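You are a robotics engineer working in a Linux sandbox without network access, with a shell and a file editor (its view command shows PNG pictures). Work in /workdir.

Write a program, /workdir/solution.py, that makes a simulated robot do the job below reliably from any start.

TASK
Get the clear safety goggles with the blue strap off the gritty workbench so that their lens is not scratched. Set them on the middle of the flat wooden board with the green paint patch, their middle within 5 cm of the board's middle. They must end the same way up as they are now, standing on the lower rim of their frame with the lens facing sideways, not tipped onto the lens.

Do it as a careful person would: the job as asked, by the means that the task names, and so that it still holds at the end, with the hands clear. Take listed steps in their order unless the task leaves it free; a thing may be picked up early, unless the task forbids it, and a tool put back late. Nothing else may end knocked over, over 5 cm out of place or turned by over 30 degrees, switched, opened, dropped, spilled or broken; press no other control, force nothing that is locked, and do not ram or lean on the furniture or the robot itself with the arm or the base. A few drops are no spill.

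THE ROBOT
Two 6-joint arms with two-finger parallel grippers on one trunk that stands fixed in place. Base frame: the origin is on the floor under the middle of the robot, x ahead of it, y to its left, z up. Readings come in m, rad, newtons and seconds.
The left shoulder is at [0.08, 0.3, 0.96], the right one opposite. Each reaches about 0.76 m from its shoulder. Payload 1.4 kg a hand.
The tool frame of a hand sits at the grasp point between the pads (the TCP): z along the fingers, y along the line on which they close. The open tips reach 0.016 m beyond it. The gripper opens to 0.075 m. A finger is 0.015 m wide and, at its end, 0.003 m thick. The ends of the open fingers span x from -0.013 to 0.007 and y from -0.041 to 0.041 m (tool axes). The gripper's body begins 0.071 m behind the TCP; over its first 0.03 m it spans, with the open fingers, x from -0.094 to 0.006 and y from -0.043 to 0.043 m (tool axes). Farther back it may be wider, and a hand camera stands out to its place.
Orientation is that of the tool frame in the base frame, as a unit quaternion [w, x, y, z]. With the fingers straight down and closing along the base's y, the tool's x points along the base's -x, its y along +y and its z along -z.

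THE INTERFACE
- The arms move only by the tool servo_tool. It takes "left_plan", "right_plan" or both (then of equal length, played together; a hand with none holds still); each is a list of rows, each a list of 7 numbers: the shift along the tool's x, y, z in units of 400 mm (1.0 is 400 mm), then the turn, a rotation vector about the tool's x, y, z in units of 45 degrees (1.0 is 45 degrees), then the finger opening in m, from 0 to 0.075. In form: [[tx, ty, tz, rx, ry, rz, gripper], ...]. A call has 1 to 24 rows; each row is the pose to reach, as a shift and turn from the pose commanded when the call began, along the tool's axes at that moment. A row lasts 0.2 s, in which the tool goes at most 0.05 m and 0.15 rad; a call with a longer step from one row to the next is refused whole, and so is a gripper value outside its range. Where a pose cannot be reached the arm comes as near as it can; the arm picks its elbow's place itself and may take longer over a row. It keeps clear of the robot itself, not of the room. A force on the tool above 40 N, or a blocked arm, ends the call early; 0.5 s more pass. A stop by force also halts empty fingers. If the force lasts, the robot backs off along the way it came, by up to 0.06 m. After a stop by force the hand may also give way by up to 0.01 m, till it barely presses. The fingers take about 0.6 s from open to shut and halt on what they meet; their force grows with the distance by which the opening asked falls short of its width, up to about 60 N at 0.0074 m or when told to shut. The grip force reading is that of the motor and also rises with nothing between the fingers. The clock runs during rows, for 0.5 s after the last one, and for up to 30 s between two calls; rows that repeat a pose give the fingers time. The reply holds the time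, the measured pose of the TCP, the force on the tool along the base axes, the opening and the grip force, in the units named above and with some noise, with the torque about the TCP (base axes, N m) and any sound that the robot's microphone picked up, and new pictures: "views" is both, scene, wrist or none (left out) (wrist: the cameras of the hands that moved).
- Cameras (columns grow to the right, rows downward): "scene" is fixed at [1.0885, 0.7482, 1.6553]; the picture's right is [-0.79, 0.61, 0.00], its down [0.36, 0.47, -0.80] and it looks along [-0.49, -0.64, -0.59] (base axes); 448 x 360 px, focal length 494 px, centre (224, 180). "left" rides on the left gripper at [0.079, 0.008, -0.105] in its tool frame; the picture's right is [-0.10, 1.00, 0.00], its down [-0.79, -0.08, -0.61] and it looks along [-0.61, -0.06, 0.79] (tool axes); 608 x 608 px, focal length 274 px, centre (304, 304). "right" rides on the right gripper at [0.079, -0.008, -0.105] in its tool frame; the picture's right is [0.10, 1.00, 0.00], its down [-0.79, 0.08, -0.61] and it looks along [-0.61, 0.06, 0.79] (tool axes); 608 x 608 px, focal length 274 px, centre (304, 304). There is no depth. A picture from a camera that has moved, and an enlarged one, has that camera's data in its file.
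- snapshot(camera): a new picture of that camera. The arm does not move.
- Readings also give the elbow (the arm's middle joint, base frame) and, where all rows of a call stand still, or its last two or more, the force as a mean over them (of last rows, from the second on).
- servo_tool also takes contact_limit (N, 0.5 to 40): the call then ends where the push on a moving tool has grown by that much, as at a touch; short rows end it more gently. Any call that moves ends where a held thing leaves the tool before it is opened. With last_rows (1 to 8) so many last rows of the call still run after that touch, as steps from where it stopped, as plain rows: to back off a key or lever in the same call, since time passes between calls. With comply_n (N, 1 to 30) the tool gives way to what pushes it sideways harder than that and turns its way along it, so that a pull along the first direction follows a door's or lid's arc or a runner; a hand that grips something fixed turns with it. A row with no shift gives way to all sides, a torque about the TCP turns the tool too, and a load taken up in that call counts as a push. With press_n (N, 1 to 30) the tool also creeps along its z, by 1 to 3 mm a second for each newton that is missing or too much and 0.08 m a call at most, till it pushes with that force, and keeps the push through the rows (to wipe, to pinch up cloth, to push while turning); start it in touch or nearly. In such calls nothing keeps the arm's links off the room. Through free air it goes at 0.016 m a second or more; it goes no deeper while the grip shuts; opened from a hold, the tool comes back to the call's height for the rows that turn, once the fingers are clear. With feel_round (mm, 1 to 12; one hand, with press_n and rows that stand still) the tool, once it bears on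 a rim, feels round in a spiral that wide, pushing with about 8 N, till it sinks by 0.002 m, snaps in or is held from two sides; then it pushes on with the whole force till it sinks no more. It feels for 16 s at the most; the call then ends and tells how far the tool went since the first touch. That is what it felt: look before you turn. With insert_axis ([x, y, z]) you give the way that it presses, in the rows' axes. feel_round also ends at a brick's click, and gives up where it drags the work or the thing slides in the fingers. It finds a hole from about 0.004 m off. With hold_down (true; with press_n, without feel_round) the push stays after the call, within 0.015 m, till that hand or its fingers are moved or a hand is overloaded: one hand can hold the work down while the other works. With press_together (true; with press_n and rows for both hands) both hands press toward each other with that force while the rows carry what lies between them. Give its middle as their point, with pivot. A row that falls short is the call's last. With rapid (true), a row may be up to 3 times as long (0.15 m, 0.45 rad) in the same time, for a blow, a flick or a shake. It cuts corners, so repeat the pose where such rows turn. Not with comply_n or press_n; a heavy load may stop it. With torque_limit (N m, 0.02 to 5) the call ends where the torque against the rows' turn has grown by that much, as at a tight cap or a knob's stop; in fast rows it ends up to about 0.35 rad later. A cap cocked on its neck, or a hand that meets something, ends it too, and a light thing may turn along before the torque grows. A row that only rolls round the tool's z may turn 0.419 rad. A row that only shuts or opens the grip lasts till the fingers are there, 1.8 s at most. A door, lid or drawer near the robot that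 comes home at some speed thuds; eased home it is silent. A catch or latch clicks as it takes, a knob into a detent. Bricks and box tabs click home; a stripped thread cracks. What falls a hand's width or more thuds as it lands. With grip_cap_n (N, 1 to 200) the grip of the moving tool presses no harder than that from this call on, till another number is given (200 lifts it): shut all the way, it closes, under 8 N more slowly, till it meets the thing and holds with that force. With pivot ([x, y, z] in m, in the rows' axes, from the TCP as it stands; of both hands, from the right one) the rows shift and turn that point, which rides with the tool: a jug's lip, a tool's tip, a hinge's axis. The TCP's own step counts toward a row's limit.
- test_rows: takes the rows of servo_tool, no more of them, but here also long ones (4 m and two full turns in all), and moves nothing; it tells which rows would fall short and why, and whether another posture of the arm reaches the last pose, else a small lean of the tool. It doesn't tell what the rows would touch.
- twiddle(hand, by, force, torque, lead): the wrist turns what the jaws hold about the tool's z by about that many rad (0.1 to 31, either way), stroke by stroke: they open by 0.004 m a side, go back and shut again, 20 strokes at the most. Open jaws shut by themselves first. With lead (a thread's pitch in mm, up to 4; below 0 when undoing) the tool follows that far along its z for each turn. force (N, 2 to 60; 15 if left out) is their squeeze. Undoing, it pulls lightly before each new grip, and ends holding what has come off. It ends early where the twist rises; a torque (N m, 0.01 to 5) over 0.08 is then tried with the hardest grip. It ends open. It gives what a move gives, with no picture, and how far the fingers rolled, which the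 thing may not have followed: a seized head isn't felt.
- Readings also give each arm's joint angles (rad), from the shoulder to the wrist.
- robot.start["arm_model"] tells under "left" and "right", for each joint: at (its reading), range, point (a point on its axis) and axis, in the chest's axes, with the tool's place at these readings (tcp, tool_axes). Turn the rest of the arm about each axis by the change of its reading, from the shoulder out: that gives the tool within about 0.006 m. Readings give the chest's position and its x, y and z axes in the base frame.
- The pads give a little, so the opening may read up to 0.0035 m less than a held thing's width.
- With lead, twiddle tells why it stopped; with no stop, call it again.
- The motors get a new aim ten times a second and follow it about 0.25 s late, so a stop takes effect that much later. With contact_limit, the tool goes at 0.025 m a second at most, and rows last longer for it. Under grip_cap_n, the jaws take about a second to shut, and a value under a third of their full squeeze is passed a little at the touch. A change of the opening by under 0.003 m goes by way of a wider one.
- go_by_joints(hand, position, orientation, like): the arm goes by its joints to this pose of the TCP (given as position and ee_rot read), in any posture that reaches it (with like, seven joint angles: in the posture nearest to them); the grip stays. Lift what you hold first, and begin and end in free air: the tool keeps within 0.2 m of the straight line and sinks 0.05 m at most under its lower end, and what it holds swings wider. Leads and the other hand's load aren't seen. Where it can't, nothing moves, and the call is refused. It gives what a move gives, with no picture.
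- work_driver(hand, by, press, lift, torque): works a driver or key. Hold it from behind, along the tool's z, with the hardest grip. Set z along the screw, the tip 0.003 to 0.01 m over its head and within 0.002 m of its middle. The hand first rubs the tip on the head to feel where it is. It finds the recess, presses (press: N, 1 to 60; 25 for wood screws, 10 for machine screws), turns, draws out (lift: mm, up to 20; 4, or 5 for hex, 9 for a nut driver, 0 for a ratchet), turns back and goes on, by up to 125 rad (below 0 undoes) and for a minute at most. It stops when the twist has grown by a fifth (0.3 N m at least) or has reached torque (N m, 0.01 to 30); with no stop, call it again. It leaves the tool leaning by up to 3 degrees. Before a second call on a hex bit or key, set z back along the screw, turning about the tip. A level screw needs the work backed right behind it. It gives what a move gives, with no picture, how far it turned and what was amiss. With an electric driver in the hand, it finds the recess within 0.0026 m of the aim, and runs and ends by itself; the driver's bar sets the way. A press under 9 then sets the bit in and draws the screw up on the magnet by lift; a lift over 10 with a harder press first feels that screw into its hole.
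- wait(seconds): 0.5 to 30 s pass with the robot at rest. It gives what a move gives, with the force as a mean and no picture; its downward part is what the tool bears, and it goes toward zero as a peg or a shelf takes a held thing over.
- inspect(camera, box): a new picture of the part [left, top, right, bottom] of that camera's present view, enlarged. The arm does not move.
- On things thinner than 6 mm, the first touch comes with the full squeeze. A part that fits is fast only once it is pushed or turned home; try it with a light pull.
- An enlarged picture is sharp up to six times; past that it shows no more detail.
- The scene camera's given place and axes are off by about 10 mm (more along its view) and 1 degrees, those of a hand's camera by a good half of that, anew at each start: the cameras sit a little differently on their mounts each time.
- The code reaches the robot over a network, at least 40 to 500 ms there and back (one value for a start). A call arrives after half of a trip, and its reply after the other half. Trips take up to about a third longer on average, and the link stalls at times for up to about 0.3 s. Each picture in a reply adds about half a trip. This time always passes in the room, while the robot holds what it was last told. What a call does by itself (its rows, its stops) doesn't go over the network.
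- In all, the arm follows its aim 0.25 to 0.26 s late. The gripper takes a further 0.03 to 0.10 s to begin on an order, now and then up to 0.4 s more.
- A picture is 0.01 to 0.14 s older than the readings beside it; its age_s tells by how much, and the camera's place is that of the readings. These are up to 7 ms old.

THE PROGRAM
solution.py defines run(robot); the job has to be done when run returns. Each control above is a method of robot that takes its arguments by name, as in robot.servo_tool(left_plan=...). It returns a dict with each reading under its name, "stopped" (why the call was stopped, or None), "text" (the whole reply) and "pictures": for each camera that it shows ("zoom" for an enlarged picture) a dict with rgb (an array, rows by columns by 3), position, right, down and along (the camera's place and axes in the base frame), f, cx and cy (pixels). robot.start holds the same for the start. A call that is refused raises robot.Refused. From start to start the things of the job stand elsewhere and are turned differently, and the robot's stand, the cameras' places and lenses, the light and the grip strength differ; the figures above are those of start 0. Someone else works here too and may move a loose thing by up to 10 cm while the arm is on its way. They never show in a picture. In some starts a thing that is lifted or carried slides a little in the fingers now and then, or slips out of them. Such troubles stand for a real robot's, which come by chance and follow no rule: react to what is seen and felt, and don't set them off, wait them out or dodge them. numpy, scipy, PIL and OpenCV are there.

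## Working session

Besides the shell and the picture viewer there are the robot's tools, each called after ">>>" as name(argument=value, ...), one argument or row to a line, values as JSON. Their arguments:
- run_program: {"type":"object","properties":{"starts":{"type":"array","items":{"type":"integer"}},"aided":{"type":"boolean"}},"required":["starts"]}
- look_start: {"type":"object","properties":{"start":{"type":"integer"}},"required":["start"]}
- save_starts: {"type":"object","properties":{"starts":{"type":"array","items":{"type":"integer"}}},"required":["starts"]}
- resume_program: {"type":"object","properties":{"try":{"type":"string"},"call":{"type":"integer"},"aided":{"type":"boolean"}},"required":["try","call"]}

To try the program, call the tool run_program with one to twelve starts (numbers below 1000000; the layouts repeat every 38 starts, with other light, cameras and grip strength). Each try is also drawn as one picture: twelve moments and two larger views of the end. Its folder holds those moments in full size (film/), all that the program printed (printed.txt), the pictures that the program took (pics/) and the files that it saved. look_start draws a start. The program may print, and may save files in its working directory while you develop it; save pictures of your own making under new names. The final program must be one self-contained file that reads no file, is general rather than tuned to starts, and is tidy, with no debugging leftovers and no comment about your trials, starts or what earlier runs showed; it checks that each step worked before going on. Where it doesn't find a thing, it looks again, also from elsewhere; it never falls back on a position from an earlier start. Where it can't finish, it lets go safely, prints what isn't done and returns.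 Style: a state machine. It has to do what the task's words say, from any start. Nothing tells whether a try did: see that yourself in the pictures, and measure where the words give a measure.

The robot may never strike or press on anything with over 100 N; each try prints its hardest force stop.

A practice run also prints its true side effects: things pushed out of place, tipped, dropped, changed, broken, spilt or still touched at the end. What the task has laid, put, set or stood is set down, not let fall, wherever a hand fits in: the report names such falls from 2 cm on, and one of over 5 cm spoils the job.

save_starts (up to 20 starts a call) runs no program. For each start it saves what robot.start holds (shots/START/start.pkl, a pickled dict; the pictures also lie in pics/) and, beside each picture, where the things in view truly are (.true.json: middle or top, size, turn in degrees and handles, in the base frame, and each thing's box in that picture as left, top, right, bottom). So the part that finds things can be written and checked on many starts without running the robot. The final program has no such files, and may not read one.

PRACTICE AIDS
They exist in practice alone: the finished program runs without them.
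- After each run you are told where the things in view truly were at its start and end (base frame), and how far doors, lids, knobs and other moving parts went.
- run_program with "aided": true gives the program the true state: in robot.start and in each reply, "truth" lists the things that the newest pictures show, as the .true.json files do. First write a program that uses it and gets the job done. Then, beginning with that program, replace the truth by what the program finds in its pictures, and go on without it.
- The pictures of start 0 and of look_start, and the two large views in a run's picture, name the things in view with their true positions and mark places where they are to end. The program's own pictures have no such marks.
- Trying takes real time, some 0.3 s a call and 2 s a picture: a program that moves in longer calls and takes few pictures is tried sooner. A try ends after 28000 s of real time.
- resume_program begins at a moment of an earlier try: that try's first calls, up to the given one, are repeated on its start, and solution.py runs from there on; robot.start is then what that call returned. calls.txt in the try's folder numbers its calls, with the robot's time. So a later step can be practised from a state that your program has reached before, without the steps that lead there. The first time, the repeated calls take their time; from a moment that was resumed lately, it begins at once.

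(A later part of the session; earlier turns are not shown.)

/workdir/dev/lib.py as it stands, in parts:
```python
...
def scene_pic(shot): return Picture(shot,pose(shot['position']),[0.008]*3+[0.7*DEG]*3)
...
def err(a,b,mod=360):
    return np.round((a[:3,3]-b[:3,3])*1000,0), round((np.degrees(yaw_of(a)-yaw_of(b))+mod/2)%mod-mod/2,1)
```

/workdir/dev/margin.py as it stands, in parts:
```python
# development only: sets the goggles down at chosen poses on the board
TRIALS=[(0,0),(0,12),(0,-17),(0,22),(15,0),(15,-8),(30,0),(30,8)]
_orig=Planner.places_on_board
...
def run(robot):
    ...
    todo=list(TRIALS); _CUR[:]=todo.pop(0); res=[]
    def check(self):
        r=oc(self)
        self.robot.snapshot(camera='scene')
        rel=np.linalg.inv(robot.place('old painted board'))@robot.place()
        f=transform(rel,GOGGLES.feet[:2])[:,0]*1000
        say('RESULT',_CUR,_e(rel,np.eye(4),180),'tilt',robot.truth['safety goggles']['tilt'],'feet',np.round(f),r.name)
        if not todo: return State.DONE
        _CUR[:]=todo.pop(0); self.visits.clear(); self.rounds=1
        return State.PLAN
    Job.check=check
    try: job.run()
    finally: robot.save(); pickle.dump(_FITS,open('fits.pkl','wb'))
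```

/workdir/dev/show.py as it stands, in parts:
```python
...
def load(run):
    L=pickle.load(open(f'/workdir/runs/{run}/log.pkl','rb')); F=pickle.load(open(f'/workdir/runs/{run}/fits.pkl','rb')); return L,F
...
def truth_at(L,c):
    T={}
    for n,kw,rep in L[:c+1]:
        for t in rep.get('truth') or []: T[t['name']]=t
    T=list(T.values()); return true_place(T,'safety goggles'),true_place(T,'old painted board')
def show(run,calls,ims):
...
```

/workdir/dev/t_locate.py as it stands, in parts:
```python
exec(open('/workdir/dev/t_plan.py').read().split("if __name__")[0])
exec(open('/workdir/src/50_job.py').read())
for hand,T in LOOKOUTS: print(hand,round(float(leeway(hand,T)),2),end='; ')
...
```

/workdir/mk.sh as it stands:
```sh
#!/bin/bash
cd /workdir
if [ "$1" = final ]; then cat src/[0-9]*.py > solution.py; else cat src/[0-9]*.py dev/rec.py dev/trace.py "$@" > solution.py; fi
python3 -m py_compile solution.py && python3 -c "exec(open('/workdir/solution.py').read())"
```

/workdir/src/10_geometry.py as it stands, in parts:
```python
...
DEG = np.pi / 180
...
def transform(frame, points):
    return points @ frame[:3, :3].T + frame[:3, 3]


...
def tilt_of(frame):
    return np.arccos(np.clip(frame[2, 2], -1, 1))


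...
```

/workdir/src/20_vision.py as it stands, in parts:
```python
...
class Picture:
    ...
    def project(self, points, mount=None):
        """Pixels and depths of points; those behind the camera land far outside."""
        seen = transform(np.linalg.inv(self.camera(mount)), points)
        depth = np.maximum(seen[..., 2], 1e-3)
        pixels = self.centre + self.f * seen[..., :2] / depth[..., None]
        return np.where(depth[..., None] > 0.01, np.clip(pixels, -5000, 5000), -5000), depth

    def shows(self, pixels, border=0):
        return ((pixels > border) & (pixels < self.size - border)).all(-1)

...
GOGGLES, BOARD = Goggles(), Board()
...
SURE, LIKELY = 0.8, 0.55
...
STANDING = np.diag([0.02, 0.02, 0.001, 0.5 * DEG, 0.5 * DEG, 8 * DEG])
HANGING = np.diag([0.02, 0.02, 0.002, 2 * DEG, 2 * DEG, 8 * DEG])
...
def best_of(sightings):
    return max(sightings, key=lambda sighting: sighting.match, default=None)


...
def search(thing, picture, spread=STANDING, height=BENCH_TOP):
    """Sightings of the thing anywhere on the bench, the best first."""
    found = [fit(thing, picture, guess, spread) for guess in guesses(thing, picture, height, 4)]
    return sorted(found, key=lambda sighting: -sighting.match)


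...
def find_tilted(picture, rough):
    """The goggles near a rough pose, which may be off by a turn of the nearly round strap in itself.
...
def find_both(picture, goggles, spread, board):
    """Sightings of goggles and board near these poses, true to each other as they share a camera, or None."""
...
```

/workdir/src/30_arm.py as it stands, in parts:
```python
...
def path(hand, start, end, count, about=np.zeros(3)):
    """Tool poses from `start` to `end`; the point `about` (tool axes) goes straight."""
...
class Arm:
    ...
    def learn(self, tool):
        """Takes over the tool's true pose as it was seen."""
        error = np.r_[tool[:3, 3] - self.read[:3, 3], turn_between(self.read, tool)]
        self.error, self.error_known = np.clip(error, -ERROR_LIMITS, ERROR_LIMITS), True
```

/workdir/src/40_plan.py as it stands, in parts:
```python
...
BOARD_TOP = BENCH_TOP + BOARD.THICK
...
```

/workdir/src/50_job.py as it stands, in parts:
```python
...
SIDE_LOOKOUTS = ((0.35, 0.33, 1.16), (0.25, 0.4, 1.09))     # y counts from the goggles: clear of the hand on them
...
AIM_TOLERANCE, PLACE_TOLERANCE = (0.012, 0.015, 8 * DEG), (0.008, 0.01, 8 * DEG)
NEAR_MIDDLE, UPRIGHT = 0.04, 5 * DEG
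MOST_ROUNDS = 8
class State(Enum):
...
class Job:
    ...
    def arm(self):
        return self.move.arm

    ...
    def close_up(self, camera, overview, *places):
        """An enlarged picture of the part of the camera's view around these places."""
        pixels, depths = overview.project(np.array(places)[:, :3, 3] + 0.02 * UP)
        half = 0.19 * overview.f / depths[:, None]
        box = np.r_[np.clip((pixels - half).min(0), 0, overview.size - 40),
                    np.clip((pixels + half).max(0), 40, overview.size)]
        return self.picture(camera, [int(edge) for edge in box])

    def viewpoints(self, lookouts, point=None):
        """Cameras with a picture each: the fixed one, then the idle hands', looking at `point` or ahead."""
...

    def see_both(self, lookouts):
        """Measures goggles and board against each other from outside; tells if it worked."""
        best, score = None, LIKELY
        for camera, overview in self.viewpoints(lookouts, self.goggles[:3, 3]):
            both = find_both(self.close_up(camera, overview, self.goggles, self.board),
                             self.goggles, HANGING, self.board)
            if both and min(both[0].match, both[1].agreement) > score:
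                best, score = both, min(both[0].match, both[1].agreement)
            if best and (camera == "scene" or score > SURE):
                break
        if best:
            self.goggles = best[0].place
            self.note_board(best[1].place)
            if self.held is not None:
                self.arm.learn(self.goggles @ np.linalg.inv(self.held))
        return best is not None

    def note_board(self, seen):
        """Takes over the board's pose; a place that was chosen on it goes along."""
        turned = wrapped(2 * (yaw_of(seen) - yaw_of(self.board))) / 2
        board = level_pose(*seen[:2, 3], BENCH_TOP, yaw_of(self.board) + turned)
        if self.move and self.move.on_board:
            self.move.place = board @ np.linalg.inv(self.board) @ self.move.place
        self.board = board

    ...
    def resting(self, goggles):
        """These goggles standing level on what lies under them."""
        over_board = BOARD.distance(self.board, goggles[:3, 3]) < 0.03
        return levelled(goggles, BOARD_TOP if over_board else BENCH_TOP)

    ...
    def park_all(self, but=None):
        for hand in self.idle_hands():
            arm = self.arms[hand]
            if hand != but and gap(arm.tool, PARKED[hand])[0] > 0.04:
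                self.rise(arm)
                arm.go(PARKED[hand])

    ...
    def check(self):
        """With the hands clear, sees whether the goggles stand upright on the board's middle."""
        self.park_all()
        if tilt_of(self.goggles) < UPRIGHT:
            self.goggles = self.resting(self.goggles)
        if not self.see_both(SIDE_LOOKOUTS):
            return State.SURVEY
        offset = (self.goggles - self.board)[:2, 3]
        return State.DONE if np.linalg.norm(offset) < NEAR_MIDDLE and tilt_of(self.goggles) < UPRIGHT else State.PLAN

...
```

```bash
cd /workdir && python3 - <<'E'
p='/workdir/src/50_job.py'
s=open(p).read()
old=s[s.index("    def see_both(self, lookouts):"):s.index("    def note_board(self, seen):")]
new='''    def see_both(self, lookouts):
        """Measures goggles and board against each other from outside; tells how surely, or 0 if not at all."""
        best, score = None, LIKELY
        for camera, overview in self.viewpoints(lookouts, self.goggles[:3, 3]):
            both = find_both(self.close_up(camera, overview, self.goggles, self.board),
                             self.goggles, HANGING, self.board)
            if both and min(both[0].match, both[1].agreement) > score:
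                best, score = both, min(both[0].match, both[1].agreement)
            if score > SURE:
                break
        if best is None:
            return 0
        self.goggles = best[0].place
        self.note_board(best[1].place)
        if self.held is not None:
            self.arm.learn(self.goggles @ np.linalg.inv(self.held))
        return score

'''
s=s.replace(old,new)
old=s[s.index("    def check(self):"):s.index("        offset = (self.goggles - self.board)[:2, 3]")]
new='''    def check(self):
        """With the hands clear, sees whether the goggles stand upright on the board's middle.

        A poor fit right after letting go may mean that they have tilted, which a survey finds out.
        """
        self.park_all()
        if tilt_of(self.goggles) < UPRIGHT:
            self.goggles = self.resting(self.goggles)
        if self.see_both(SIDE_LOOKOUTS) < (SURE if self.move else LIKELY):
            return State.SURVEY
'''
s=s.replace(old,new)
s=s.replace("NEAR_MIDDLE, UPRIGHT = 0.04, 5 * DEG","NEAR_MIDDLE, UPRIGHT = 0.032, 5 * DEG")
open(p,'w').write(s)
p='/workdir/dev/margin.py'
s=open(p).read()
s=s.replace("TRIALS=[(0,0),(0,12),(0,-17),(0,22),(15,0),(15,-8),(30,0),(30,8)]","TRIALS=[(30,10),(30,-4),(30,-9),(30,-14),(40,0),(40,-7),(40,-14),(20,0),(20,-7),(50,0),(50,-8),(30,36),(20,30),(60,0)]")
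s=s.replace("""        r=oc(self)
""","""        r=oc(self)
        if r is State.SURVEY: return r
""")
open(p,'w').write(s)
E
./mk.sh dev/margin.py
```

```text
(no output)
```

>>> run_program(
  starts=[204,205,206],
  aided=true,
)

```text
start 204: the program ran to its end; ended at 670 s after 581 calls; force stops 0; side effects: none; picture: runs/020_start204/film.png
truly, at the start (base frame, m): safety goggles middle [0.531, -0.193, 0.897], turned 33.0 degrees; old painted board middle [0.533, 0.166, 0.87], turned 14.0 degrees; oilstone middle [0.702, 0.28, 0.876], turned -90.0 degrees; pine block middle [0.705, -0.235, 0.895], turned -90.0 degrees; nail middle [0.705, -0.18, 0.946], slid to 0.0 (shut 0.0, open 0.029); mortar lump middle [0.664, -0.586, 0.865], turned 10.0 degrees; sanding block middle [0.795, -0.305, 0.875], turned -88.0 degrees; left screw thread middle [0.705, 0.045, 0.91], slid to -0.0075 (shut -0.008, open 0.0); left screw middle [0.705, 0.045, 0.917], turned to -1080.0 degrees (shut -1080.0, open 0.0); right screw middle [0.705, -0.035, 0.909], turned to 0.0 degrees (shut -1080.0, open 0.0); wedge carton middle [0.771, 0.493, 0.918], turned -111.0 degrees; beech block with a brass plate middle [0.705, 0.005, 0.883], turned -90.0 degrees; oil can middle [0.55, -0.27, 0.533], turned 70.0 degrees; chalked brick middle [0.78, -0.52, 0.9], turned -90.0 degrees; brick cutting tray middle [0.78, -0.52, 0.882], turned -90.0 degrees
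truly, at the end (base frame, m): safety goggles middle [0.536, 0.168, 0.917], turned 75.0 degrees; old painted board middle [0.534, 0.166, 0.87], turned 14.0 degrees; tool tub middle [0.434, 0.75, 0.902], turned -90.0 degrees; mortar lump middle [0.663, -0.415, 0.865], turned -40.0 degrees
truly, parts that move: nail slides from 0 (shut) to 29 (open) mm: 0 at the start, 0 to 0 on the way, 0 at the end; left screw thread slides from -8 (shut) to 0 (open) mm: -7.5 at the start, -7.5 to -7.5 on the way, -7.5 at the end; left screw turns from -1080 (shut) to 0 (open) degrees: -1080 at the start, -1080 to -1080 on the way, -1080 at the end; right screw turns from -1080 (shut) to 0 (open) degrees: 0 at the start, 0 to 0 on the way, 0 at the end
Done: the goggles stand on the middle of the board.

start 205: the program ran to its end; ended at 1111 s after 806 calls; force stops 0; side effects: none; picture: runs/020_start205/film.png
truly, at the start (base frame, m): safety goggles middle [0.418, -0.139, 0.897], turned 14.0 degrees; old painted board middle [0.383, 0.132, 0.87], turned 136.0 degrees; pine block middle [0.605, -0.285, 0.895], turned -90.0 degrees; oilstone middle [0.602, 0.23, 0.876], turned -90.0 degrees; mortar lump middle [0.563, -0.465, 0.865], turned -40.0 degrees; paring chisel middle [0.685, 0.21, 0.87], turned 84.0 degrees; right screw middle [0.605, -0.085, 0.909], turned to 0.0 degrees (shut -1080.0, open 0.0); wedge carton middle [0.671, 0.443, 0.918], turned -111.0 degrees; beech block with a brass plate middle [0.605, -0.045, 0.883], turned -90.0 degrees; left screw thread middle [0.605, -0.005, 0.91], slid to -0.0075 (shut -0.008, open 0.0); left screw middle [0.605, -0.005, 0.917], turned to -1080.0 degrees (shut -1080.0, open 0.0); marked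 pine rail middle [0.765, 0.2, 0.88], turned -90.0 degrees; chalked brick middle [0.68, -0.57, 0.9], turned -90.0 degrees; brick cutting tray middle [0.68, -0.57, 0.882], turned -90.0 degrees; steel flat bar middle [0.705, -0.045, 0.865], turned -90.0 degrees
truly, at the end (base frame, m): safety goggles middle [0.385, 0.132, 0.917], turned 16.0 degrees; old painted board middle [0.382, 0.136, 0.87], turned 136.0 degrees; tool tub middle [0.334, 0.7, 0.902], turned -90.0 degrees; mortar lump middle [0.563, -0.465, 0.865], turned -40.0 degrees; mortar lump middle [0.582, -0.403, 0.864], turned -90.0 degrees; pine block middle [0.605, -0.285, 0.895], turned -90.0 degrees; mortar lump middle [0.564, -0.636, 0.865], turned 10.0 degrees
truly, parts that move: right screw turns from -1080 (shut) to 0 (open) degrees: 0 at the start, 0 to 0 on the way, 0 at the end; left screw thread slides from -8 (shut) to 0 (open) mm: -7.5 at the start, -7.5 to -7.5 on the way, -7.5 at the end; left screw turns from -1080 (shut) to 0 (open) degrees: -1080 at the start, -1080 to -1080 on the way, -1080 at the end; nail slides from 0 (shut) to 29 (open) mm: 0 at the start, 0 to 0 on the way, 0 at the end; vice jaw slides from 0 (shut) to 80 (open) mm: 0 at the start, 0 to 0 on the way, 0 at the end; vice screw bar turns from 0 (shut) to 200 (open) degrees: 0 at the start, 0 to 0 on the way, 0 at the end
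Done: the goggles stand on the middle of the board.

start 206: the program ran to its end; ended at 926 s after 675 calls; force stops 0; side effects: none; picture: runs/020_start206/film.png
truly, at the start (base frame, m): safety goggles middle [0.425, -0.14, 0.897], turned 58.0 degrees; old painted board middle [0.504, 0.126, 0.87], turned 174.0 degrees; oilstone middle [0.652, 0.28, 0.876], turned -90.0 degrees; pine block middle [0.655, -0.235, 0.895], turned -90.0 degrees; paring chisel middle [0.735, 0.26, 0.87], turned 84.0 degrees; big screwdriver middle [0.355, 0.642, 0.896], turned -172.0 degrees; left screw thread middle [0.655, 0.045, 0.91], slid to -0.0075 (shut -0.008, open 0.0); left screw middle [0.655, 0.045, 0.917], turned to -1080.0 degrees (shut -1080.0, open 0.0); right screw middle [0.655, -0.035, 0.909], turned to 0.0 degrees (shut -1080.0, open 0.0); wedge carton middle [0.721, 0.493, 0.918], turned -111.0 degrees; beech block with a brass plate middle [0.655, 0.005, 0.883], turned -90.0 degrees; chalked brick middle [0.73, -0.52, 0.9], turned -90.0 degrees; brick cutting tray middle [0.73, -0.52, 0.882], turned -90.0 degrees; wide chisel middle [0.385, 0.696, 0.882], turned 178.0 degrees; burred cold chisel middle [0.802, -0.25, 0.87], turned -95.0 degrees; oak chisel middle [0.388, 0.716, 0.901], turned 21.0 degrees
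truly, at the end (base frame, m): safety goggles middle [0.504, 0.13, 0.917], turned 115.0 degrees; old painted board middle [0.502, 0.126, 0.87], turned 174.0 degrees; big screwdriver middle [0.355, 0.642, 0.896], turned -172.0 degrees; wide chisel middle [0.385, 0.696, 0.882], turned 178.0 degrees; ash tool handle middle [0.263, 0.732, 0.896], turned -78.0 degrees; oak chisel middle [0.388, 0.716, 0.901], turned 21.0 degrees; dark chisel middle [0.233, 0.763, 0.871], turned -85.0 degrees; stubby screwdriver middle [0.291, 0.768, 0.886], turned 97.0 degrees; orange pliers middle [0.411, 0.744, 0.899], turned -155.0 degrees; tool tub middle [0.384, 0.75, 0.902], turned -90.0 degrees; long-nose pliers middle [0.366, 0.77, 0.881], turned -146.0 degrees; rusty bolster middle [0.412, 0.776, 0.906], turned 178.0 degrees; mortar lump middle [0.613, -0.415, 0.865], turned -40.0 degrees; mortise chisel middle [0.46, 0.75, 0.888], turned -162.0 degrees; narrow chisel middle [0.388, 0.8, 0.88], turned -178.0 degrees; beech tool handle middle [0.296, 0.829, 0.9], turned -8.0 degrees
truly, parts that move: left screw thread slides from -8 (shut) to 0 (open) mm: -7.5 at the start, -7.5 to -7.5 on the way, -7.5 at the end; left screw turns from -1080 (shut) to 0 (open) degrees: -1080 at the start, -1080 to -1080 on the way, -1080 at the end; right screw turns from -1080 (shut) to 0 (open) degrees: 0 at the start, 0 to 0 on the way, 0 at the end; vice screw bar turns from 0 (shut) to 200 (open) degrees: 0 at the start, 0 to 0 on the way, 0 at the end; vice jaw slides from 0 (shut) to 80 (open) mm: 0 at the start, 0 to 0 on the way, 0 at the end; nail slides from 0 (shut) to 29 (open) mm: 0 at the start, 0 to 0 on the way, 0 at the end
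Done: the goggles stand on the middle of the board.
```

```bash
cd /workdir && for r in runs/020*; do echo $r; grep -h -E "RESULT|^lower>REL|check>SURVEY|EXC|>RECOVER" $r/out.txt | sed -e 's/lower>RELEASE.* rel/        let go at /' -e 's/ | g.*//' | cut -c1-150; done
```

```text
runs/020_start204
        let go at [ -52 -230    3] 5d lobes-49
        let go at [-10   1  22] 30d lobes10
RESULT [30, 10] [-9  2 20] 30d tilt 1 feet [-26.  49.] DONE
        let go at [ 2  4 21] 31d lobes23
RESULT [30, -4] [ 2  4 20] 31d tilt 1 feet [-14.  59.] DONE
        let go at [ 8  3 21] 31d lobes29
check>SURVEY c171 g0.75 b0.99 <s 0.75 [-11   2   2] -18d t1/16> g- g0.74 b0.93 <l 0.70 [17  7  2] 22d t1/16> g0.79 b1.00 <r 0.76 [18  0  2] -38d t0/16
RESULT [30, -9] [33  4 18] 30d tilt 16 feet [16. 90.] PLAN
        let go at [-11   2  29] -29d lobes-30
check>SURVEY c224 g0.58 b0.98 <s 0.57 [0 3 2] 11d t1/16> g0.81 b0.79*0.9 <r 0.84 [22  3  2] 22d t1/16> g0.70 b1.00 <l 0.70 [-4  6  2] 9d t1/16> g- g0.
RESULT [30, -14] [-34   3  18] -36d tilt 16 feet [-92. -23.] PLAN
        let go at [ 0  3 22] -39d lobes-25
RESULT [40, 0] [ 0  3 20] -38d tilt 1 feet [-59.   9.] DONE
        let go at [-7  0 22] -39d lobes-32
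check>SURVEY c307 g0.57 b0.98 <s 0.54 [-1  3  2] 11d t1/16> g0.82 b0.71*0.9 <r 0.82 [21  7  2] 25d t1/16> g0.68 b1.00 <l 0.69 [-8  5  2] 3d t1/16> g- 
RESULT [40, -7] [-34   2  18] -33d tilt 16 feet [-92. -20.] PLAN
        let go at [-14   2  23] -40d lobes-40
check>SURVEY c359 g0.59 b0.92 <s 0.59 [-7 20  2] -113d t0/16> g0.81 b- g0.63 b1.00 <l 0.60 [-3  7  2] 12d t1/16> g- g0.73 b0.93 <l 0.72 [-22   0   2] 
RESULT [40, -14] [-31   7  18] -39d tilt 16 feet [-90. -23.] PLAN
        let go at [-1  1 23] -19d lobes-14
RESULT [20, 0] [ 0  1 20] -19d tilt 1 feet [-53.  28.] DONE
        let go at [-11   0  22] -20d lobes-25
check>SURVEY c440 g0.56 b0.99 <s 0.53 [-1  4  2] 11d t0/16> g0.74 b0.88*0.9 <r 0.74 [16  8  2] 24d t1/16> g0.74 b0.99 <l 0.71 [-12   7   2] 5d t1/16> 
RESULT [20, -7] [-37  -1  18] -21d tilt 16 feet [-92. -12.] PLAN
        let go at [-1  3 23] -49d lobes-31
RESULT [50, 0] [-1  3 20] -47d tilt 1 feet [-60.  -1.] DONE
        let go at [-9  1 21] -48d lobes-39
RESULT [50, -8] [-30   7  18] -44d tilt 16 feet [-89. -27.] DONE
RESULT [30, 36] [-30   7  18] -44d tilt 16 feet [-89. -27.] PLAN
        let go at [-32   3  23] 22d lobes-17
RESULT [20, 30] [-30   4  20] 22d tilt 0 feet [-55.  25.] DONE
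        let go at [ 2  0 21] 62d lobes38
RESULT [60, 0] [ 2  1 20] 61d tilt 1 feet [17. 58.] DONE
runs/020_start205
        let go at [14  0 21] -30d lobes-6
RESULT [30, 10] [16  0 20] -30d tilt 1 feet [-42.  33.] DONE
        let go at [-4  1 24] -30d lobes-24
check>SURVEY c94 g- g0.94 b- g0.56 b- g0.95 b- g0.81 b- 9s
RESULT [30, -4] [-32   5  18] -24d tilt 16 feet [-88.  -9.] PLAN
        let go at [-9  1 21] -29d lobes-29
check>SURVEY c168 g- g0.99 b1.00 <r 0.73 [-2  3  2] 4d t2/16> g0.66 b- g0.97 b0.98 <r 0.66 [-13  -4   1] 1d t2/16> g0.80 b-
RESULT [30, -9] [-31  10  18] -24d tilt 16 feet [-86.  -8.] PLAN
        let go at [-15   0  21] -28d lobes-34
check>SURVEY c227 g- g0.99 b0.93 <r 0.69 [-2  3  2] 3d t2/16> g0.63 b- g0.99 b1.00 <r 0.63 [-13  -1   1] -1d t1/16> g0.81 b-
RESULT [30, -14] [-31   9  18] -25d tilt 16 feet [-87.  -9.] PLAN
        let go at [ 0  0 22] -37d lobes-24
RESULT [40, 0] [-1  1 20] -37d tilt 1 feet [-60.   9.] DONE
        let go at [-8 -2 21] -39d lobes-33
RESULT [40, -7] [-27   2  18] -38d tilt 16 feet [-85. -18.] PLAN
        let go at [-30   0  31] 40d lobes-56
check>SURVEY c382 g- g0.88 b- g0.78 b- g- g0.65 b0.96 <l 0.64 [-29 -36   2] 69d t1/16>
RESULT [40, -14] [-40  -5  18] 41d tilt 16 feet [-33. -98.] PLAN
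check>SURVEY c448 g- g0.88 b- g0.82 b- g- g0.61 b- 10s
check>SURVEY c473 g- g0.87 b- g0.74 b- g- g0.60 b-
check>SURVEY c498 g- g0.88 b- g0.70 b- g- g0.61 b-
RESULT [20, 0] [-40  -5  18] 41d tilt 16 feet [-33. -98.] PLAN
check>SURVEY c552 g- g0.87 b- g0.70 b- g- g0.61 b- 9s
RESULT [20, -7] [-40  -5  18] 41d tilt 16 feet [-33. -98.] PLAN
RESULT [50, 0] [-40  -5  18] 41d tilt 16 feet [-33. -98.] PLAN
        let go at [-6 -1 21] 53d lobes-38
RESULT [50, -8] [-24 -10  18] 52d tilt 16 feet [-29. -82.] PLAN
RESULT [30, 36] [-24 -10  18] 52d tilt 16 feet [-29. -82.] PLAN
        let go at [-33  -2  22] -19d lobes-20
RESULT [20, 30] [-33  -3  20] -20d tilt 0 feet [ 21. -60.] PLAN
        let go at [-3  1 21] 60d lobes-37
RESULT [60, 0] [-5  1 20] 60d tilt 1 feet [-18. -61.] DONE
runs/020_start206
        let go at [ 8 -1 21] -31d lobes-12
RESULT [30, 10] [ 7 -1 20] -31d tilt 1 feet [-50.  23.] DONE
        let go at [-5 -4 25] -30d lobes-25
check>SURVEY c97 g0.58 b0.99 <s 0.59 [0 4 2] 2d t1/13> g1.00 b0.99 <r 0.78 [-2 -7  2] 4d t1/13> g0.61 b1.00*0.9 <l 0.54 [8 5 2] 31d t1/13> g0.84 b0.99
RESULT [30, -4] [-27   1  18] -26d tilt 13 feet [-83.  -6.] PLAN
        let go at [-9  1 26] -31d lobes-30
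check>SURVEY c148 g- g0.94 b0.99 <r 0.68 [ -3 -13   2] -2d t1/13> g0.56 b1.00*0.9 <l 0.54 [3 4 2] 35d t1/13> g0.74 b0.99 <r 0.77 [ -8 -13   2] 7d t1/1
RESULT [30, -9] [-26   4  18] -31d tilt 13 feet [-83.  -9.] PLAN
        let go at [-14  -2  26] -30d lobes-34
check>SURVEY c199 g- g0.66 b1.00 <r 0.67 [ -3 -16   3] -1d t3/16> g- g0.74 b0.99*0.9 <r 0.73 [ -4 -14   2] 28d t1/16> g0.63 b-
RESULT [30, -14] [-29  -2  18] -31d tilt 16 feet [-86. -13.] PLAN
        let go at [-3 -2 27] -41d lobes-29
check>SURVEY c261 g- g0.70 b0.95 <r 0.70 [-6 -8  2] 4d t0/16> g- g0.91 b0.99 <r 0.70 [-11 -16   2] 9d t1/16> g0.60 b-
RESULT [40, 0] [-26   5  18] -39d tilt 16 feet [-84. -17.] PLAN
        let go at [-9  0 28] -41d lobes-35
check>SURVEY c340 g- g0.68 b0.94 <r 0.72 [-4 -8  2] 4d t1/16> g- g0.72 b0.97 <r 0.71 [-11 -16   2] 8d t1/16> g0.60 b-
RESULT [40, -7] [-26   6  18] -40d tilt 16 feet [-84. -19.] PLAN
        let go at [-15  -1  22] -40d lobes-41
check>SURVEY c396 g- g0.76 b0.99 <r 0.70 [-5 -8  2] 4d t1/16> g- g0.86 b0.99 <r 0.72 [-9 -9  2] 17d t2/16> g0.60 b- 9s
RESULT [40, -14] [-25   0  18] -44d tilt 16 feet [-84. -22.] PLAN
        let go at [ 1  0 21] -21d lobes-13
RESULT [20, 0] [ 0  0 20] -21d tilt 1 feet [-54.  26.] DONE
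        let go at [-6 -4 21] -19d lobes-19
RESULT [20, -7] [-7 -4 20] -18d tilt 1 feet [-60.  22.] DONE
        let go at [-1 -2 22] -51d lobes-32
RESULT [50, 0] [-2 -2 20] -50d tilt 1 feet [-60.  -5.] DONE
        let go at [-8 -5 22] -55d lobes-40
check>SURVEY c571 g- g0.95 b0.98 <r 0.65 [-11   9   2] -2d t1/16> g- g0.98 b0.99 <r 0.68 [-13  -3   2] 5d t1/16> g0.56 b0.98 <l 0.56 [-22  69   2] -91
RESULT [50, -8] [-23   0  18] -52d tilt 16 feet [-81. -28.] PLAN
        let go at [37 -2 21] -30d lobes17
RESULT [30, 36] [38 -2 20] -30d tilt 0 feet [-19.  56.] PLAN
        let go at [31 -1 20] -19d lobes18
RESULT [20, 30] [31 -1 20] -19d tilt 0 feet [-22.  59.] DONE
        let go at [ 0 -5 21] -59d lobes-35
RESULT [60, 0] [-2 -4 20] -59d tilt 0 feet [-58. -14.] DONE
```

```bash
cd /workdir && grep -B3 -A7 "RESULT \[50, -8\]" runs/020_start204/out.txt | cut -c1-230; echo; awk '/RESULT \[40, -7\]/{f=1} /RESULT \[30, 36\]/{f=0} f' runs/020_start205/out.txt | cut -c1-170
```

```text
lower>RELEASE c502 h0/0 g0.95 b0.97 <s 0.95 [ 4 -3  2] -1d t1/3> | g[-9  2  2] 1d t1/3 z21 rel[-9  1 21] -48d lobes-39
release>CHECK c504  | g[13  2  2] -3d t0/16 z18
check>DONE c510 g0.61 b0.98 <s 0.60 [0 1 2] 15d t1/16> g0.87 b0.87*0.9 <r 0.85 [22  0  2] 26d t1/16> | g[ 4 10  2] 29d t1/16 z18 rel[-30   7  18] -44d lobes-58
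RESULT [50, -8] [-30   7  18] -44d tilt 16 feet [-89. -27.] DONE
plan>APPROACH c511  | left a-48aw l18 e0.20 w0.19 [36  0 20] -30d
approach>ABANDON c514 g- | g[ 4 10  2] 29d t1/16 z18 err[ 5.9 -4.2 -0.5]
abandon>SURVEY c515  | g[ 4 10  2] 29d t1/16 z18
survey>CHECK c520 T0.87 | g[-5  5 -7] -1d t15/16 z18 b[-11   4   0] 1d
check>PLAN c522 g0.99 b0.98 <s 0.99 [ 8  0 -7] 0d t15/16> | g[-4  6 -7] 1d t15/16 z18 rel[-30   7  18] -44d lobes-58
RESULT [30, 36] [-30   7  18] -44d tilt 16 feet [-89. -27.] PLAN
plan>APPROACH c523  | left a-26aw l18 e0.20 w0.19 [-30   0  20] 20d

RESULT [40, -7] [-27   2  18] -38d tilt 16 feet [-85. -18.] PLAN
plan>APPROACH c324  | left a38to l9 e0.20 w0.20 [-14   0  20] 40d
approach>APPROACH c326 g0.78 | g[16 -9  2] -23d t0/16 z18 err[-3.8 -0.4  3.6]
approach>DESCEND c328 g0.77 | g[19 -9  2] -27d t0/16 z18 err[-4.3 -0.9  3.8]
descend>GRIP c339 g0.78 g0.92 g0.98 g0.99 | g[11 -4  2] -9d t0/16 z18
grip>LIFT c341 h4/7 | g[13 -7 -7] -10d t4/2 z31
lift>CARRY c344 h5/3 | g[13 -6 -5] -7d t1/6 z43
carry>CARRY c346 h1/1 | g[17 -5 -5] -6d t2/5 z48
carry>AIM c349 h2/1 | g[ 16  -8 -11] -5d t0/2 z49
aim>CARRY c351 g0.97 b0.85*0.9 <s 0.96 [ 10   0 -11] 3d t1/2> | g[ 12   3 -11] 2d t1/2 z49 err[-4.2 -2.9  8. ]
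carry>AIM c353 h1/1 | g[  8   4 -11] -0d t0/2 z49
aim>LOWER c355 g0.94 b0.69*0.9 <s 0.95 [ 11   0 -11] 3d t0/2> | g[ 14   1 -11] 3d t0/2 z49 err[-4.1 -2.7  8. ]
lower>RELEASE c362 h1/1 g0.94 b0.65*0.9 <s 0.95 [ 11   0 -11] 4d t1/2> | g[ 13   1 -11] 3d t1/2 z31 rel[-30   0  31] 40d lobes-56
release>CHECK c364  | g[3 4 2] 2d t0/16 z18
check>SURVEY c382 g- g0.88 b- g0.78 b- g- g0.65 b0.96 <l 0.64 [-29 -36   2] 69d t1/16> | g[74 40  2] 75d t1/16 z18 rel[-40  -5  18] 41d lobes-66
survey>CHECK c389  | g[ 62  24 -18] -26d t0/16 z18 b[19 -7  0] -0d
check>PLAN c407 g- g0.87 b- g0.78 b- g- g0.66 b0.95*0.9 <l 0.65 [-29 -35   2] 68d t1/16> 10s | g[75 41  2] 75d t1/16 z18 rel[-40  -5  18] 41d lobes-66
RESULT [40, -14] [-40  -5  18] 41d tilt 16 feet [-33. -98.] PLAN
plan>APPROACH c408  | left a38to l18 e0.20 w0.20 [ 0  0 20] 20d
approach>APPROACH c410 g0.87 | g[-4  8  2] 8d t0/16 z18 err[-5.5 -2.4  8. ]
approach>DESCEND c412 g0.75 | g[24  3  2] 14d t0/16 z18 err[-5.7 -2.4  8. ]
descend>APPROACH c418 g0.77 g0.58 | g[33 29  2] 50d t0/16 z18
approach>APPROACH c420 g0.61 | g[8 3 2] 49d t0/16 z18 err[-6.3 -2.7  8. ]
approach>ABANDON c422 g- | g[8 3 2] 49d t0/16 z18 err[-6.3 -2.7  8. ]
abandon>SURVEY c423  | g[8 3 2] 49d t0/16 z18
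survey>CHECK c430  | g[ 63  24 -18] -25d t0/16 z18 b[19 -7  0] -0d
check>SURVEY c448 g- g0.88 b- g0.82 b- g- g0.61 b- 10s | g[63 24  2] -25d t0/16 z18 rel[-40  -5  18] 41d lobes-66
survey>CHECK c455  | g[ 62  23 -18] -26d t0/16 z18 b[19 -7  0] 0d
check>SURVEY c473 g- g0.87 b- g0.74 b- g- g0.60 b- | g[62 23  2] -26d t0/16 z18 rel[-40  -5  18] 41d lobes-66
survey>CHECK c480  | g[ 63  25 -18] -26d t0/16 z18 b[19 -7  0] 0d
check>SURVEY c498 g- g0.88 b- g0.70 b- g- g0.61 b- | g[63 25  2] -26d t0/16 z18 rel[-40  -5  18] 41d lobes-66
survey>CHECK c505  | g[ 63  24 -18] -25d t0/16 z18 b[19 -7  0] 0d
check>PLAN c523 g- g0.88 b- g0.70 b- g- g0.61 b0.95*0.9 <l 0.65 [-30 -33   2] 62d t1/16> | g[82 38  2] 69d t1/16 z18 rel[-40  -5  18] 41d lobes-66
RESULT [20, 0] [-40  -5  18] 41d tilt 16 feet [-33. -98.] PLAN
plan>APPROACH c524  | left a-48to l26 e0.20 w0.19 [-7  0 20] -20d
approach>ABANDON c526 g- | g[82 38  2] 69d t1/16 z18 err[-6.3 -2.7  8. ]
abandon>SURVEY c527  | g[82 38  2] 69d t1/16 z18
survey>CHECK c534  | g[ 64  24 -18] -25d t0/16 z18 b[18 -8  0] 0d
check>SURVEY c552 g- g0.87 b- g0.70 b- g- g0.61 b- 9s | g[64 24  2] -25d t0/16 z18 rel[-40  -5  18] 41d lobes-66
survey>CHECK c568  12s | g[ 63  24 -18] -25d t0/16 z18 b[28 11  0] 6d
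check>PLAN c586 g- g0.88 b- g0.70 b0.73*0.9 <l 0.69 [-13 -11   2] 69d t1/16> g- g0.62 b0.96*0.9 <l 0.64 [-30 -34   2] 62d t1/16> | g[62 19  2] 75d t1/16 z18 rel[-40  -5  
RESULT [20, -7] [-40  -5  18] 41d tilt 16 feet [-33. -98.] PLAN
plan>APPROACH c587  | right a-26aw l33 e0.20 w0.17 [ 0  0 20] -50d
approach>PLAN c590 g0.97 | g[ 6 13  2] -30d t0/16 z18 err[-4.9 -0.9 -3.4]
plan>APPROACH c590  | left a-38aw l18 e0.20 w0.20 [ 0  0 20] 50d
approach>PLAN c593 g0.58 | g[40 14  2] 63d t0/16 z18 err[-6.4 -2.8  8. ]
plan>APPROACH c593  | right a-26aw l26 e0.20 w0.18 [ 0  0 20] -50d
approach>PLAN c596 g0.95 | g[ 9 13  2] -30d t0/16 z18 err[-6.6 -0.6 -3.3]
plan>APPROACH c596  | left a-38aw l18 e0.20 w0.20 [ 0  0 20] 50d
approach>APPROACH c599 g0.62 | g[39 14  2] 45d t0/16 z18 err[-6.5 -2.9  8. ]
approach>APPROACH c601 g0.62 | g[9 5 2] -18d t0/16 z18 err[-7.3 -3.   7.9]
approach>DESCEND c603 g0.61 | g[22  8  2] -11d t0/16 z18 err[-7.9 -3.1  8. ]
descend>APPROACH c606 g- | g[22  8  2] -11d t0/16 z18
approach>DESCEND c608 g0.58 | g[21  8  1] -11d t1/16 z18 err[-8.  -3.1  8. ]
descend>APPROACH c611 g- | g[21  8  1] -11d t1/16 z18
approach>DESCEND c613 g0.58 | g[20  8  1] -12d t1/16 z18 err[-8.  -3.1  8. ]
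descend>APPROACH c616 g- | g[20  8  1] -12d t1/16 z18
abandon>SURVEY c617  | g[20  8  1] -12d t1/16 z18
survey>CHECK c624 T0.84 | g[ 35 -16 -18] -3d t12/16 z18 b[18 -6  0] 0d
check>PLAN c642 g0.75 b0.99 <s 0.68 [ 24   2 -18] -2d t13/16> g0.86*0.9 b- g0.96 b- g0.99 b- g0.92 b0.85*0.8 <l 0.76 [-34  -1 -17] -9d t11/16> | g[ 93 -10 -17] -1d t11/16
RESULT [50, 0] [-40  -5  18] 41d tilt 16 feet [-33. -98.] PLAN
plan>APPROACH c643  | left a-38aw l33 e0.19 w0.08 [ 8  0 20] -50d
approach>PLAN c645 g0.97 | g[  8  15 -12] -6d t3/16 z18 err[-7.6 -3.8  7.7]
plan>APPROACH c645  | left a-57aw l18 e0.14 w0.13 [ 8  0 20] -50d
approach>DESCEND c647 g0.61 | g[20 14  2] -11d t0/16 z18 err[-8.  -4.6  7.8]
descend>APPROACH c654 g0.56 g0.56 | g[49 32  2] 13d t0/16 z18
approach>DESCEND c656 g0.81 | g[26 15  1] -1d t1/16 z18 err[-8. -8.  8.]
descend>APPROACH c662 g0.73 g0.72 | g[124 -20   2] -30d t0/16 z18
approach>PLAN c664 g1.00 | g[ 24   7 -17] 1d t1/16 z18 err[-6.3 -8.   7.6]
plan>APPROACH c664  | left a-13aw l18 e-0.04 w-0.04 [-8  0 20] 50d
approach>DESCEND c666 g0.93 | g[27 10  1] 3d t3/16 z18 err[-8.  -8.   7.4]
descend>GRIP c673 g0.84 g0.74 g0.76 | g[21 18  2] 0d t1/16 z18
grip>LIFT c675 h9/8 | g[ 5 15  0] -3d t10/14 z22
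lift>CARRY c679 h10/8 | g[ 9 13  9] 3d t7/13 z24
carry>LIFT c679  | g[ 9 13  9] 3d t7/13 z24
lift>CARRY c682 h1/0 | g[14 16  9] 4d t0/10 z30
carry>AIM c685 h0/0 | g[13 16 11] 4d t0/10 z26
aim>CARRY c687 g0.62*0.9 b0.98*0.9 <s 0.57 [ 0  0 12] -3d t4/10> | g[20 -7 12] -3d t4/10 z26 err[-7.3 -4.1  1.4]
carry>AIM c690 h0/0 | g[24 -6 12] -2d t0/7 z26
aim>LOWER c692 g0.85 b0.99*0.9 <s 0.84 [-3 -3 12] -2d t2/7> | g[21 -4 12] -2d t2/7 z26 err[-5.5 -2.9  0.5]
lower>LIFT c699 h1/3 g0.85 b0.97*0.9 <s 0.85 [-6  0 10] -3d t3/0> | g[21 -8 10] -3d t3/0 z20 rel[-11   1  20] 53d lobes-43
lift>CARRY c703 h1/0 | g[18 -8 10] -3d t1/5 z23
carry>AIM c707 h0/2 | g[20 -7 11] -3d t2/5 z24
aim>LOWER c709 g0.96 b1.00*0.9 <s 0.95 [-5 -1 11] -2d t4/5> | g[21 -7 11] -3d t4/5 z24 err[-2.1 -2.6  0.2]
lower>RELEASE c715 h0/0 g0.97 b0.96*0.9 <s 0.97 [-7 -1  8] -2d t2/1> | g[22 -9  8] -3d t2/1 z21 rel[-6 -1 21] 53d lobes-38
release>CHECK c717  | g[ 5 -6  2] -2d t0/16 z18
check>PLAN c728 g0.60 b0.95*0.9 <s 0.59 [11  3  2] -11d t2/16> g0.80 b- g0.82 b0.85 <l 0.81 [-17 -16   2] 51d t1/16> | g[49 -9  2] 46d t1/16 z18 rel[-24 -10  18] 52d lobe
RESULT [50, -8] [-24 -10  18] 52d tilt 16 feet [-29. -82.] PLAN
plan>APPROACH c729  | left a-26to l18 e0.20 w0.19 [-36   0  20] 30d
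approach>PLAN c731 g0.89 | g[ 27 -21   2] 0d t0/16 z18 err[-1.9 -2.2 -0. ]
plan>APPROACH c731  | left a-57aw l9 e0.20 w0.19 [-36   0  20] -30d
approach>ABANDON c734 g- | g[ 27 -21   2] 0d t0/16 z18 err[-1.9 -2.2 -0. ]
abandon>SURVEY c735  | g[ 27 -21   2] 0d t0/16 z18
survey>CHECK c740 T0.84 | g[  5   2 -12] -1d t16/16 z18 b[21 -8  0] -0d
check>PLAN c742 g0.94 b0.95*0.9 <s 0.91 [ 20   4 -12] -1d t15/16> | g[ -1   5 -12] -2d t15/16 z18 rel[-24 -10  18] 52d lobes-55
```

```bash
cd /workdir && nproc && cat > dev/lean_data.py <<'E'
exec(open('/workdir/dev/show.py').read().split("if __name__")[0])
# collects scene close-ups of goggles that are not held
out=[]
for run in sorted(os.path.basename(r) for r in glob.glob('/workdir/runs/01[3-79]_*')+glob.glob('/workdir/runs/020_*')):
    try: L,F=load(run)
    except Exception: continue
    last=None
    for c,(n,kw,rep) in enumerate(L):
        if n!='inspect' or kw['camera']!='scene': continue
        if min(rep['left_opening'],rep['right_opening'])<0.02: continue
        T={t['name']:t for t in rep.get('truth') or []}
        if 'safety goggles' not in T: continue
        g,b=truth_at(L,c)
        if b is None: continue
        shot=rep['pictures']['zoom']; p=scene_pic(shot)
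        if not p.shows(p.project(transform(g,GOGGLES.line))[0]).all(): continue
        key=tuple(np.round(g[:2,3],3))
        if key==last: continue
        last=key
        out.append(dict(run=run,c=c,shot=shot,g=g,b=b,tilt=T['safety goggles']['tilt']))
pickle.dump(out,open('/workdir/dev/lean.pkl','wb'))
print(len(out),Counter(o['tilt'] for o in out))
E
python3 dev/lean_data.py
cat > dev/lean_t.py <<'E'
exec(open('/workdir/dev/lib.py').read())
from multiprocessing import Pool
D=pickle.load(open('/workdir/dev/lean.pkl','rb'))
def rp(P): 
    u=P[2,:3]; return np.round(np.degrees(np.arcsin(u[:2])))
def one(o):
    cv2.setNumThreads(1)
    p=scene_pic(o['shot'])
    lv=best_of(search(GOGGLES,p)[:1]+search(GOGGLES,p,STANDING,BOARD_TOP)[:1])
    if lv is None: return f"{o['run']} {o['c']} none"
    t=find_tilted(p,lv.place)
    return (o['tilt'],f"{o['run']} c{o['c']} t{o['tilt']} z{(o['g'][2,3]-.86)*1000:.0f} level {lv.match:.2f} yaw{err(lv.place,o['g'])[1]:.0f} tilted {t.match/0.88:.2f} rp{rp(t.place)} yaw{err(t.place,o['g'])[1]:.0f}",lv.match,t.match/0.88,tilt_of(t.place)/DEG)
with Pool(4) as P: R=P.map(one,D)
n=0
for r in sorted([r for r in R if isinstance(r,tuple)]):
    if r[0]>2 or r[3]-r[2]>0.03 or r[2]<0.85: print(r[1])
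    else: n+=1
print(n,'plain',[r for r in R if isinstance(r,str)])
E
time OMP_NUM_THREADS=1 OPENBLAS_NUM_THREADS=1 python3 dev/lean_t.py
```

```text
2Traceback (most recent call last):
  File "/workdir/dev/lean_data.py", line 10, in <module>
    if min(rep['left_opening'],rep['right_opening'])<0.02: continue
           ~~~^^^^^^^^^^^^^^^^
KeyError: 'left_opening'
Traceback (most recent call last):
  File "/workdir/dev/lean_t.py", line 3, in <module>
    D=pickle.load(open('/workdir/dev/lean.pkl','rb'))
                  ~~~~^^^^^^^^^^^^^^^^^^^^^^^^^^^^^^
FileNotFoundError: [Errno 2] No such file or directory: '/workdir/dev/lean.pkl'

real	0m0.873s
user	0m0.793s
sys	0m0.071s
```

```bash
cd /workdir && python3 - <<'E'
p='/workdir/dev/lean_data.py'
s=open(p).read()
s=s.replace("""        if n!='inspect' or""","""        if 'left_opening' in rep: op=min(rep['left_opening'],rep['right_opening'])
        if n!='inspect' or""").replace("if min(rep['left_opening'],rep['right_opening'])<0.02: continue","if op<0.02: continue")
open(p,'w').write(s)
E
python3 dev/lean_data.py; sed -i 's/Pool(4)/Pool(2)/' dev/lean_t.py; time OMP_NUM_THREADS=1 OPENBLAS_NUM_THREADS=1 python3 dev/lean_t.py
```

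```text
159 Counter({1: 105, 0: 29, 16: 18, 15: 2, 13: 2, 9: 1, 4: 1, 3: 1})
017_start107 c53 t0 z20 level 0.81 yaw1 tilted 0.83 rp[ 7. -1.] yaw-9
017_start108 c143 t0 z20 level 0.61 yaw-0 tilted 0.61 rp[0. 1.] yaw0
016_start33 c6 t1 z0 level 0.52 yaw-1 tilted 0.53 rp[1. 0.] yaw-4
017_start111 c97 t1 z20 level 0.88 yaw-3 tilted 0.99 rp[-0.  0.] yaw-0
019_start207 c91 t3 z20 level 0.96 yaw-3 tilted 0.99 rp[-2.  0.] yaw-0
019_start202 c178 t4 z19 level 0.95 yaw1 tilted 0.97 rp[4. 2.] yaw-2
017_start104 c66 t9 z9 level 0.95 yaw-4 tilted 0.99 rp[-0.  9.] yaw-2
020_start206 c133 t13 z18 level 0.55 yaw2 tilted 0.91 rp[11.  5.] yaw-0
020_start206 c82 t13 z18 level 0.56 yaw2 tilted 0.90 rp[11.  5.] yaw-0
019_start202 c116 t15 z17 level 0.72 yaw-20 tilted 0.99 rp[-13.   7.] yaw-1
019_start207 c127 t15 z17 level 0.52 yaw70 tilted 0.98 rp[14.  7.] yaw2
019_start207 c212 t16 z18 level 0.57 yaw-11 tilted 0.93 rp[-15.   7.] yaw-2
020_start204 c156 t16 z18 level 0.68 yaw-13 tilted 0.94 rp[-15.   9.] yaw-0
020_start204 c209 t16 z18 level 0.63 yaw12 tilted 0.99 rp[12.  9.] yaw0
020_start204 c292 t16 z18 level 0.61 yaw10 tilted 0.99 rp[11.  9.] yaw3
020_start204 c344 t16 z18 level 0.62 yaw12 tilted 0.99 rp[11. 10.] yaw3
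020_start204 c425 t16 z18 level 0.61 yaw10 tilted 0.98 rp[12.  9.] yaw2
020_start204 c507 t16 z18 level 0.64 yaw10 tilted 0.99 rp[11. 10.] yaw1
020_start205 c153 t16 z18 level 0.38 yaw3 tilted 0.87 rp[11.  8.] yaw0
020_start205 c212 t16 z18 level 0.41 yaw3 tilted 0.92 rp[12.  8.] yaw-0
020_start205 c308 t16 z18 level 0.52 yaw4 tilted 0.94 rp[12.  8.] yaw-2
020_start205 c367 t16 z18 level 0.40 yaw-10 tilted 0.95 rp[-13.   8.] yaw-2
020_start205 c721 t16 z18 level 0.58 yaw-12 tilted 0.96 rp[-13.   7.] yaw-3
020_start205 c79 t16 z18 level 0.39 yaw1 tilted 0.86 rp[12.  8.] yaw-2
020_start206 c184 t16 z18 level 0.51 yaw6 tilted 0.90 rp[14.  8.] yaw0
020_start206 c246 t16 z18 level 0.42 yaw8 tilted 0.88 rp[14.  8.] yaw-0
020_start206 c325 t16 z18 level 0.38 yaw9 tilted 0.88 rp[14.  8.] yaw0
020_start206 c381 t16 z18 level 0.37 yaw11 tilted 0.89 rp[13.  8.] yaw1
020_start206 c556 t16 z18 level 0.26 yaw15 tilted 0.81 rp[12.  8.] yaw0
130 plain []
real	3m1.050s
user	5m47.877s
sys	0m6.921s
```

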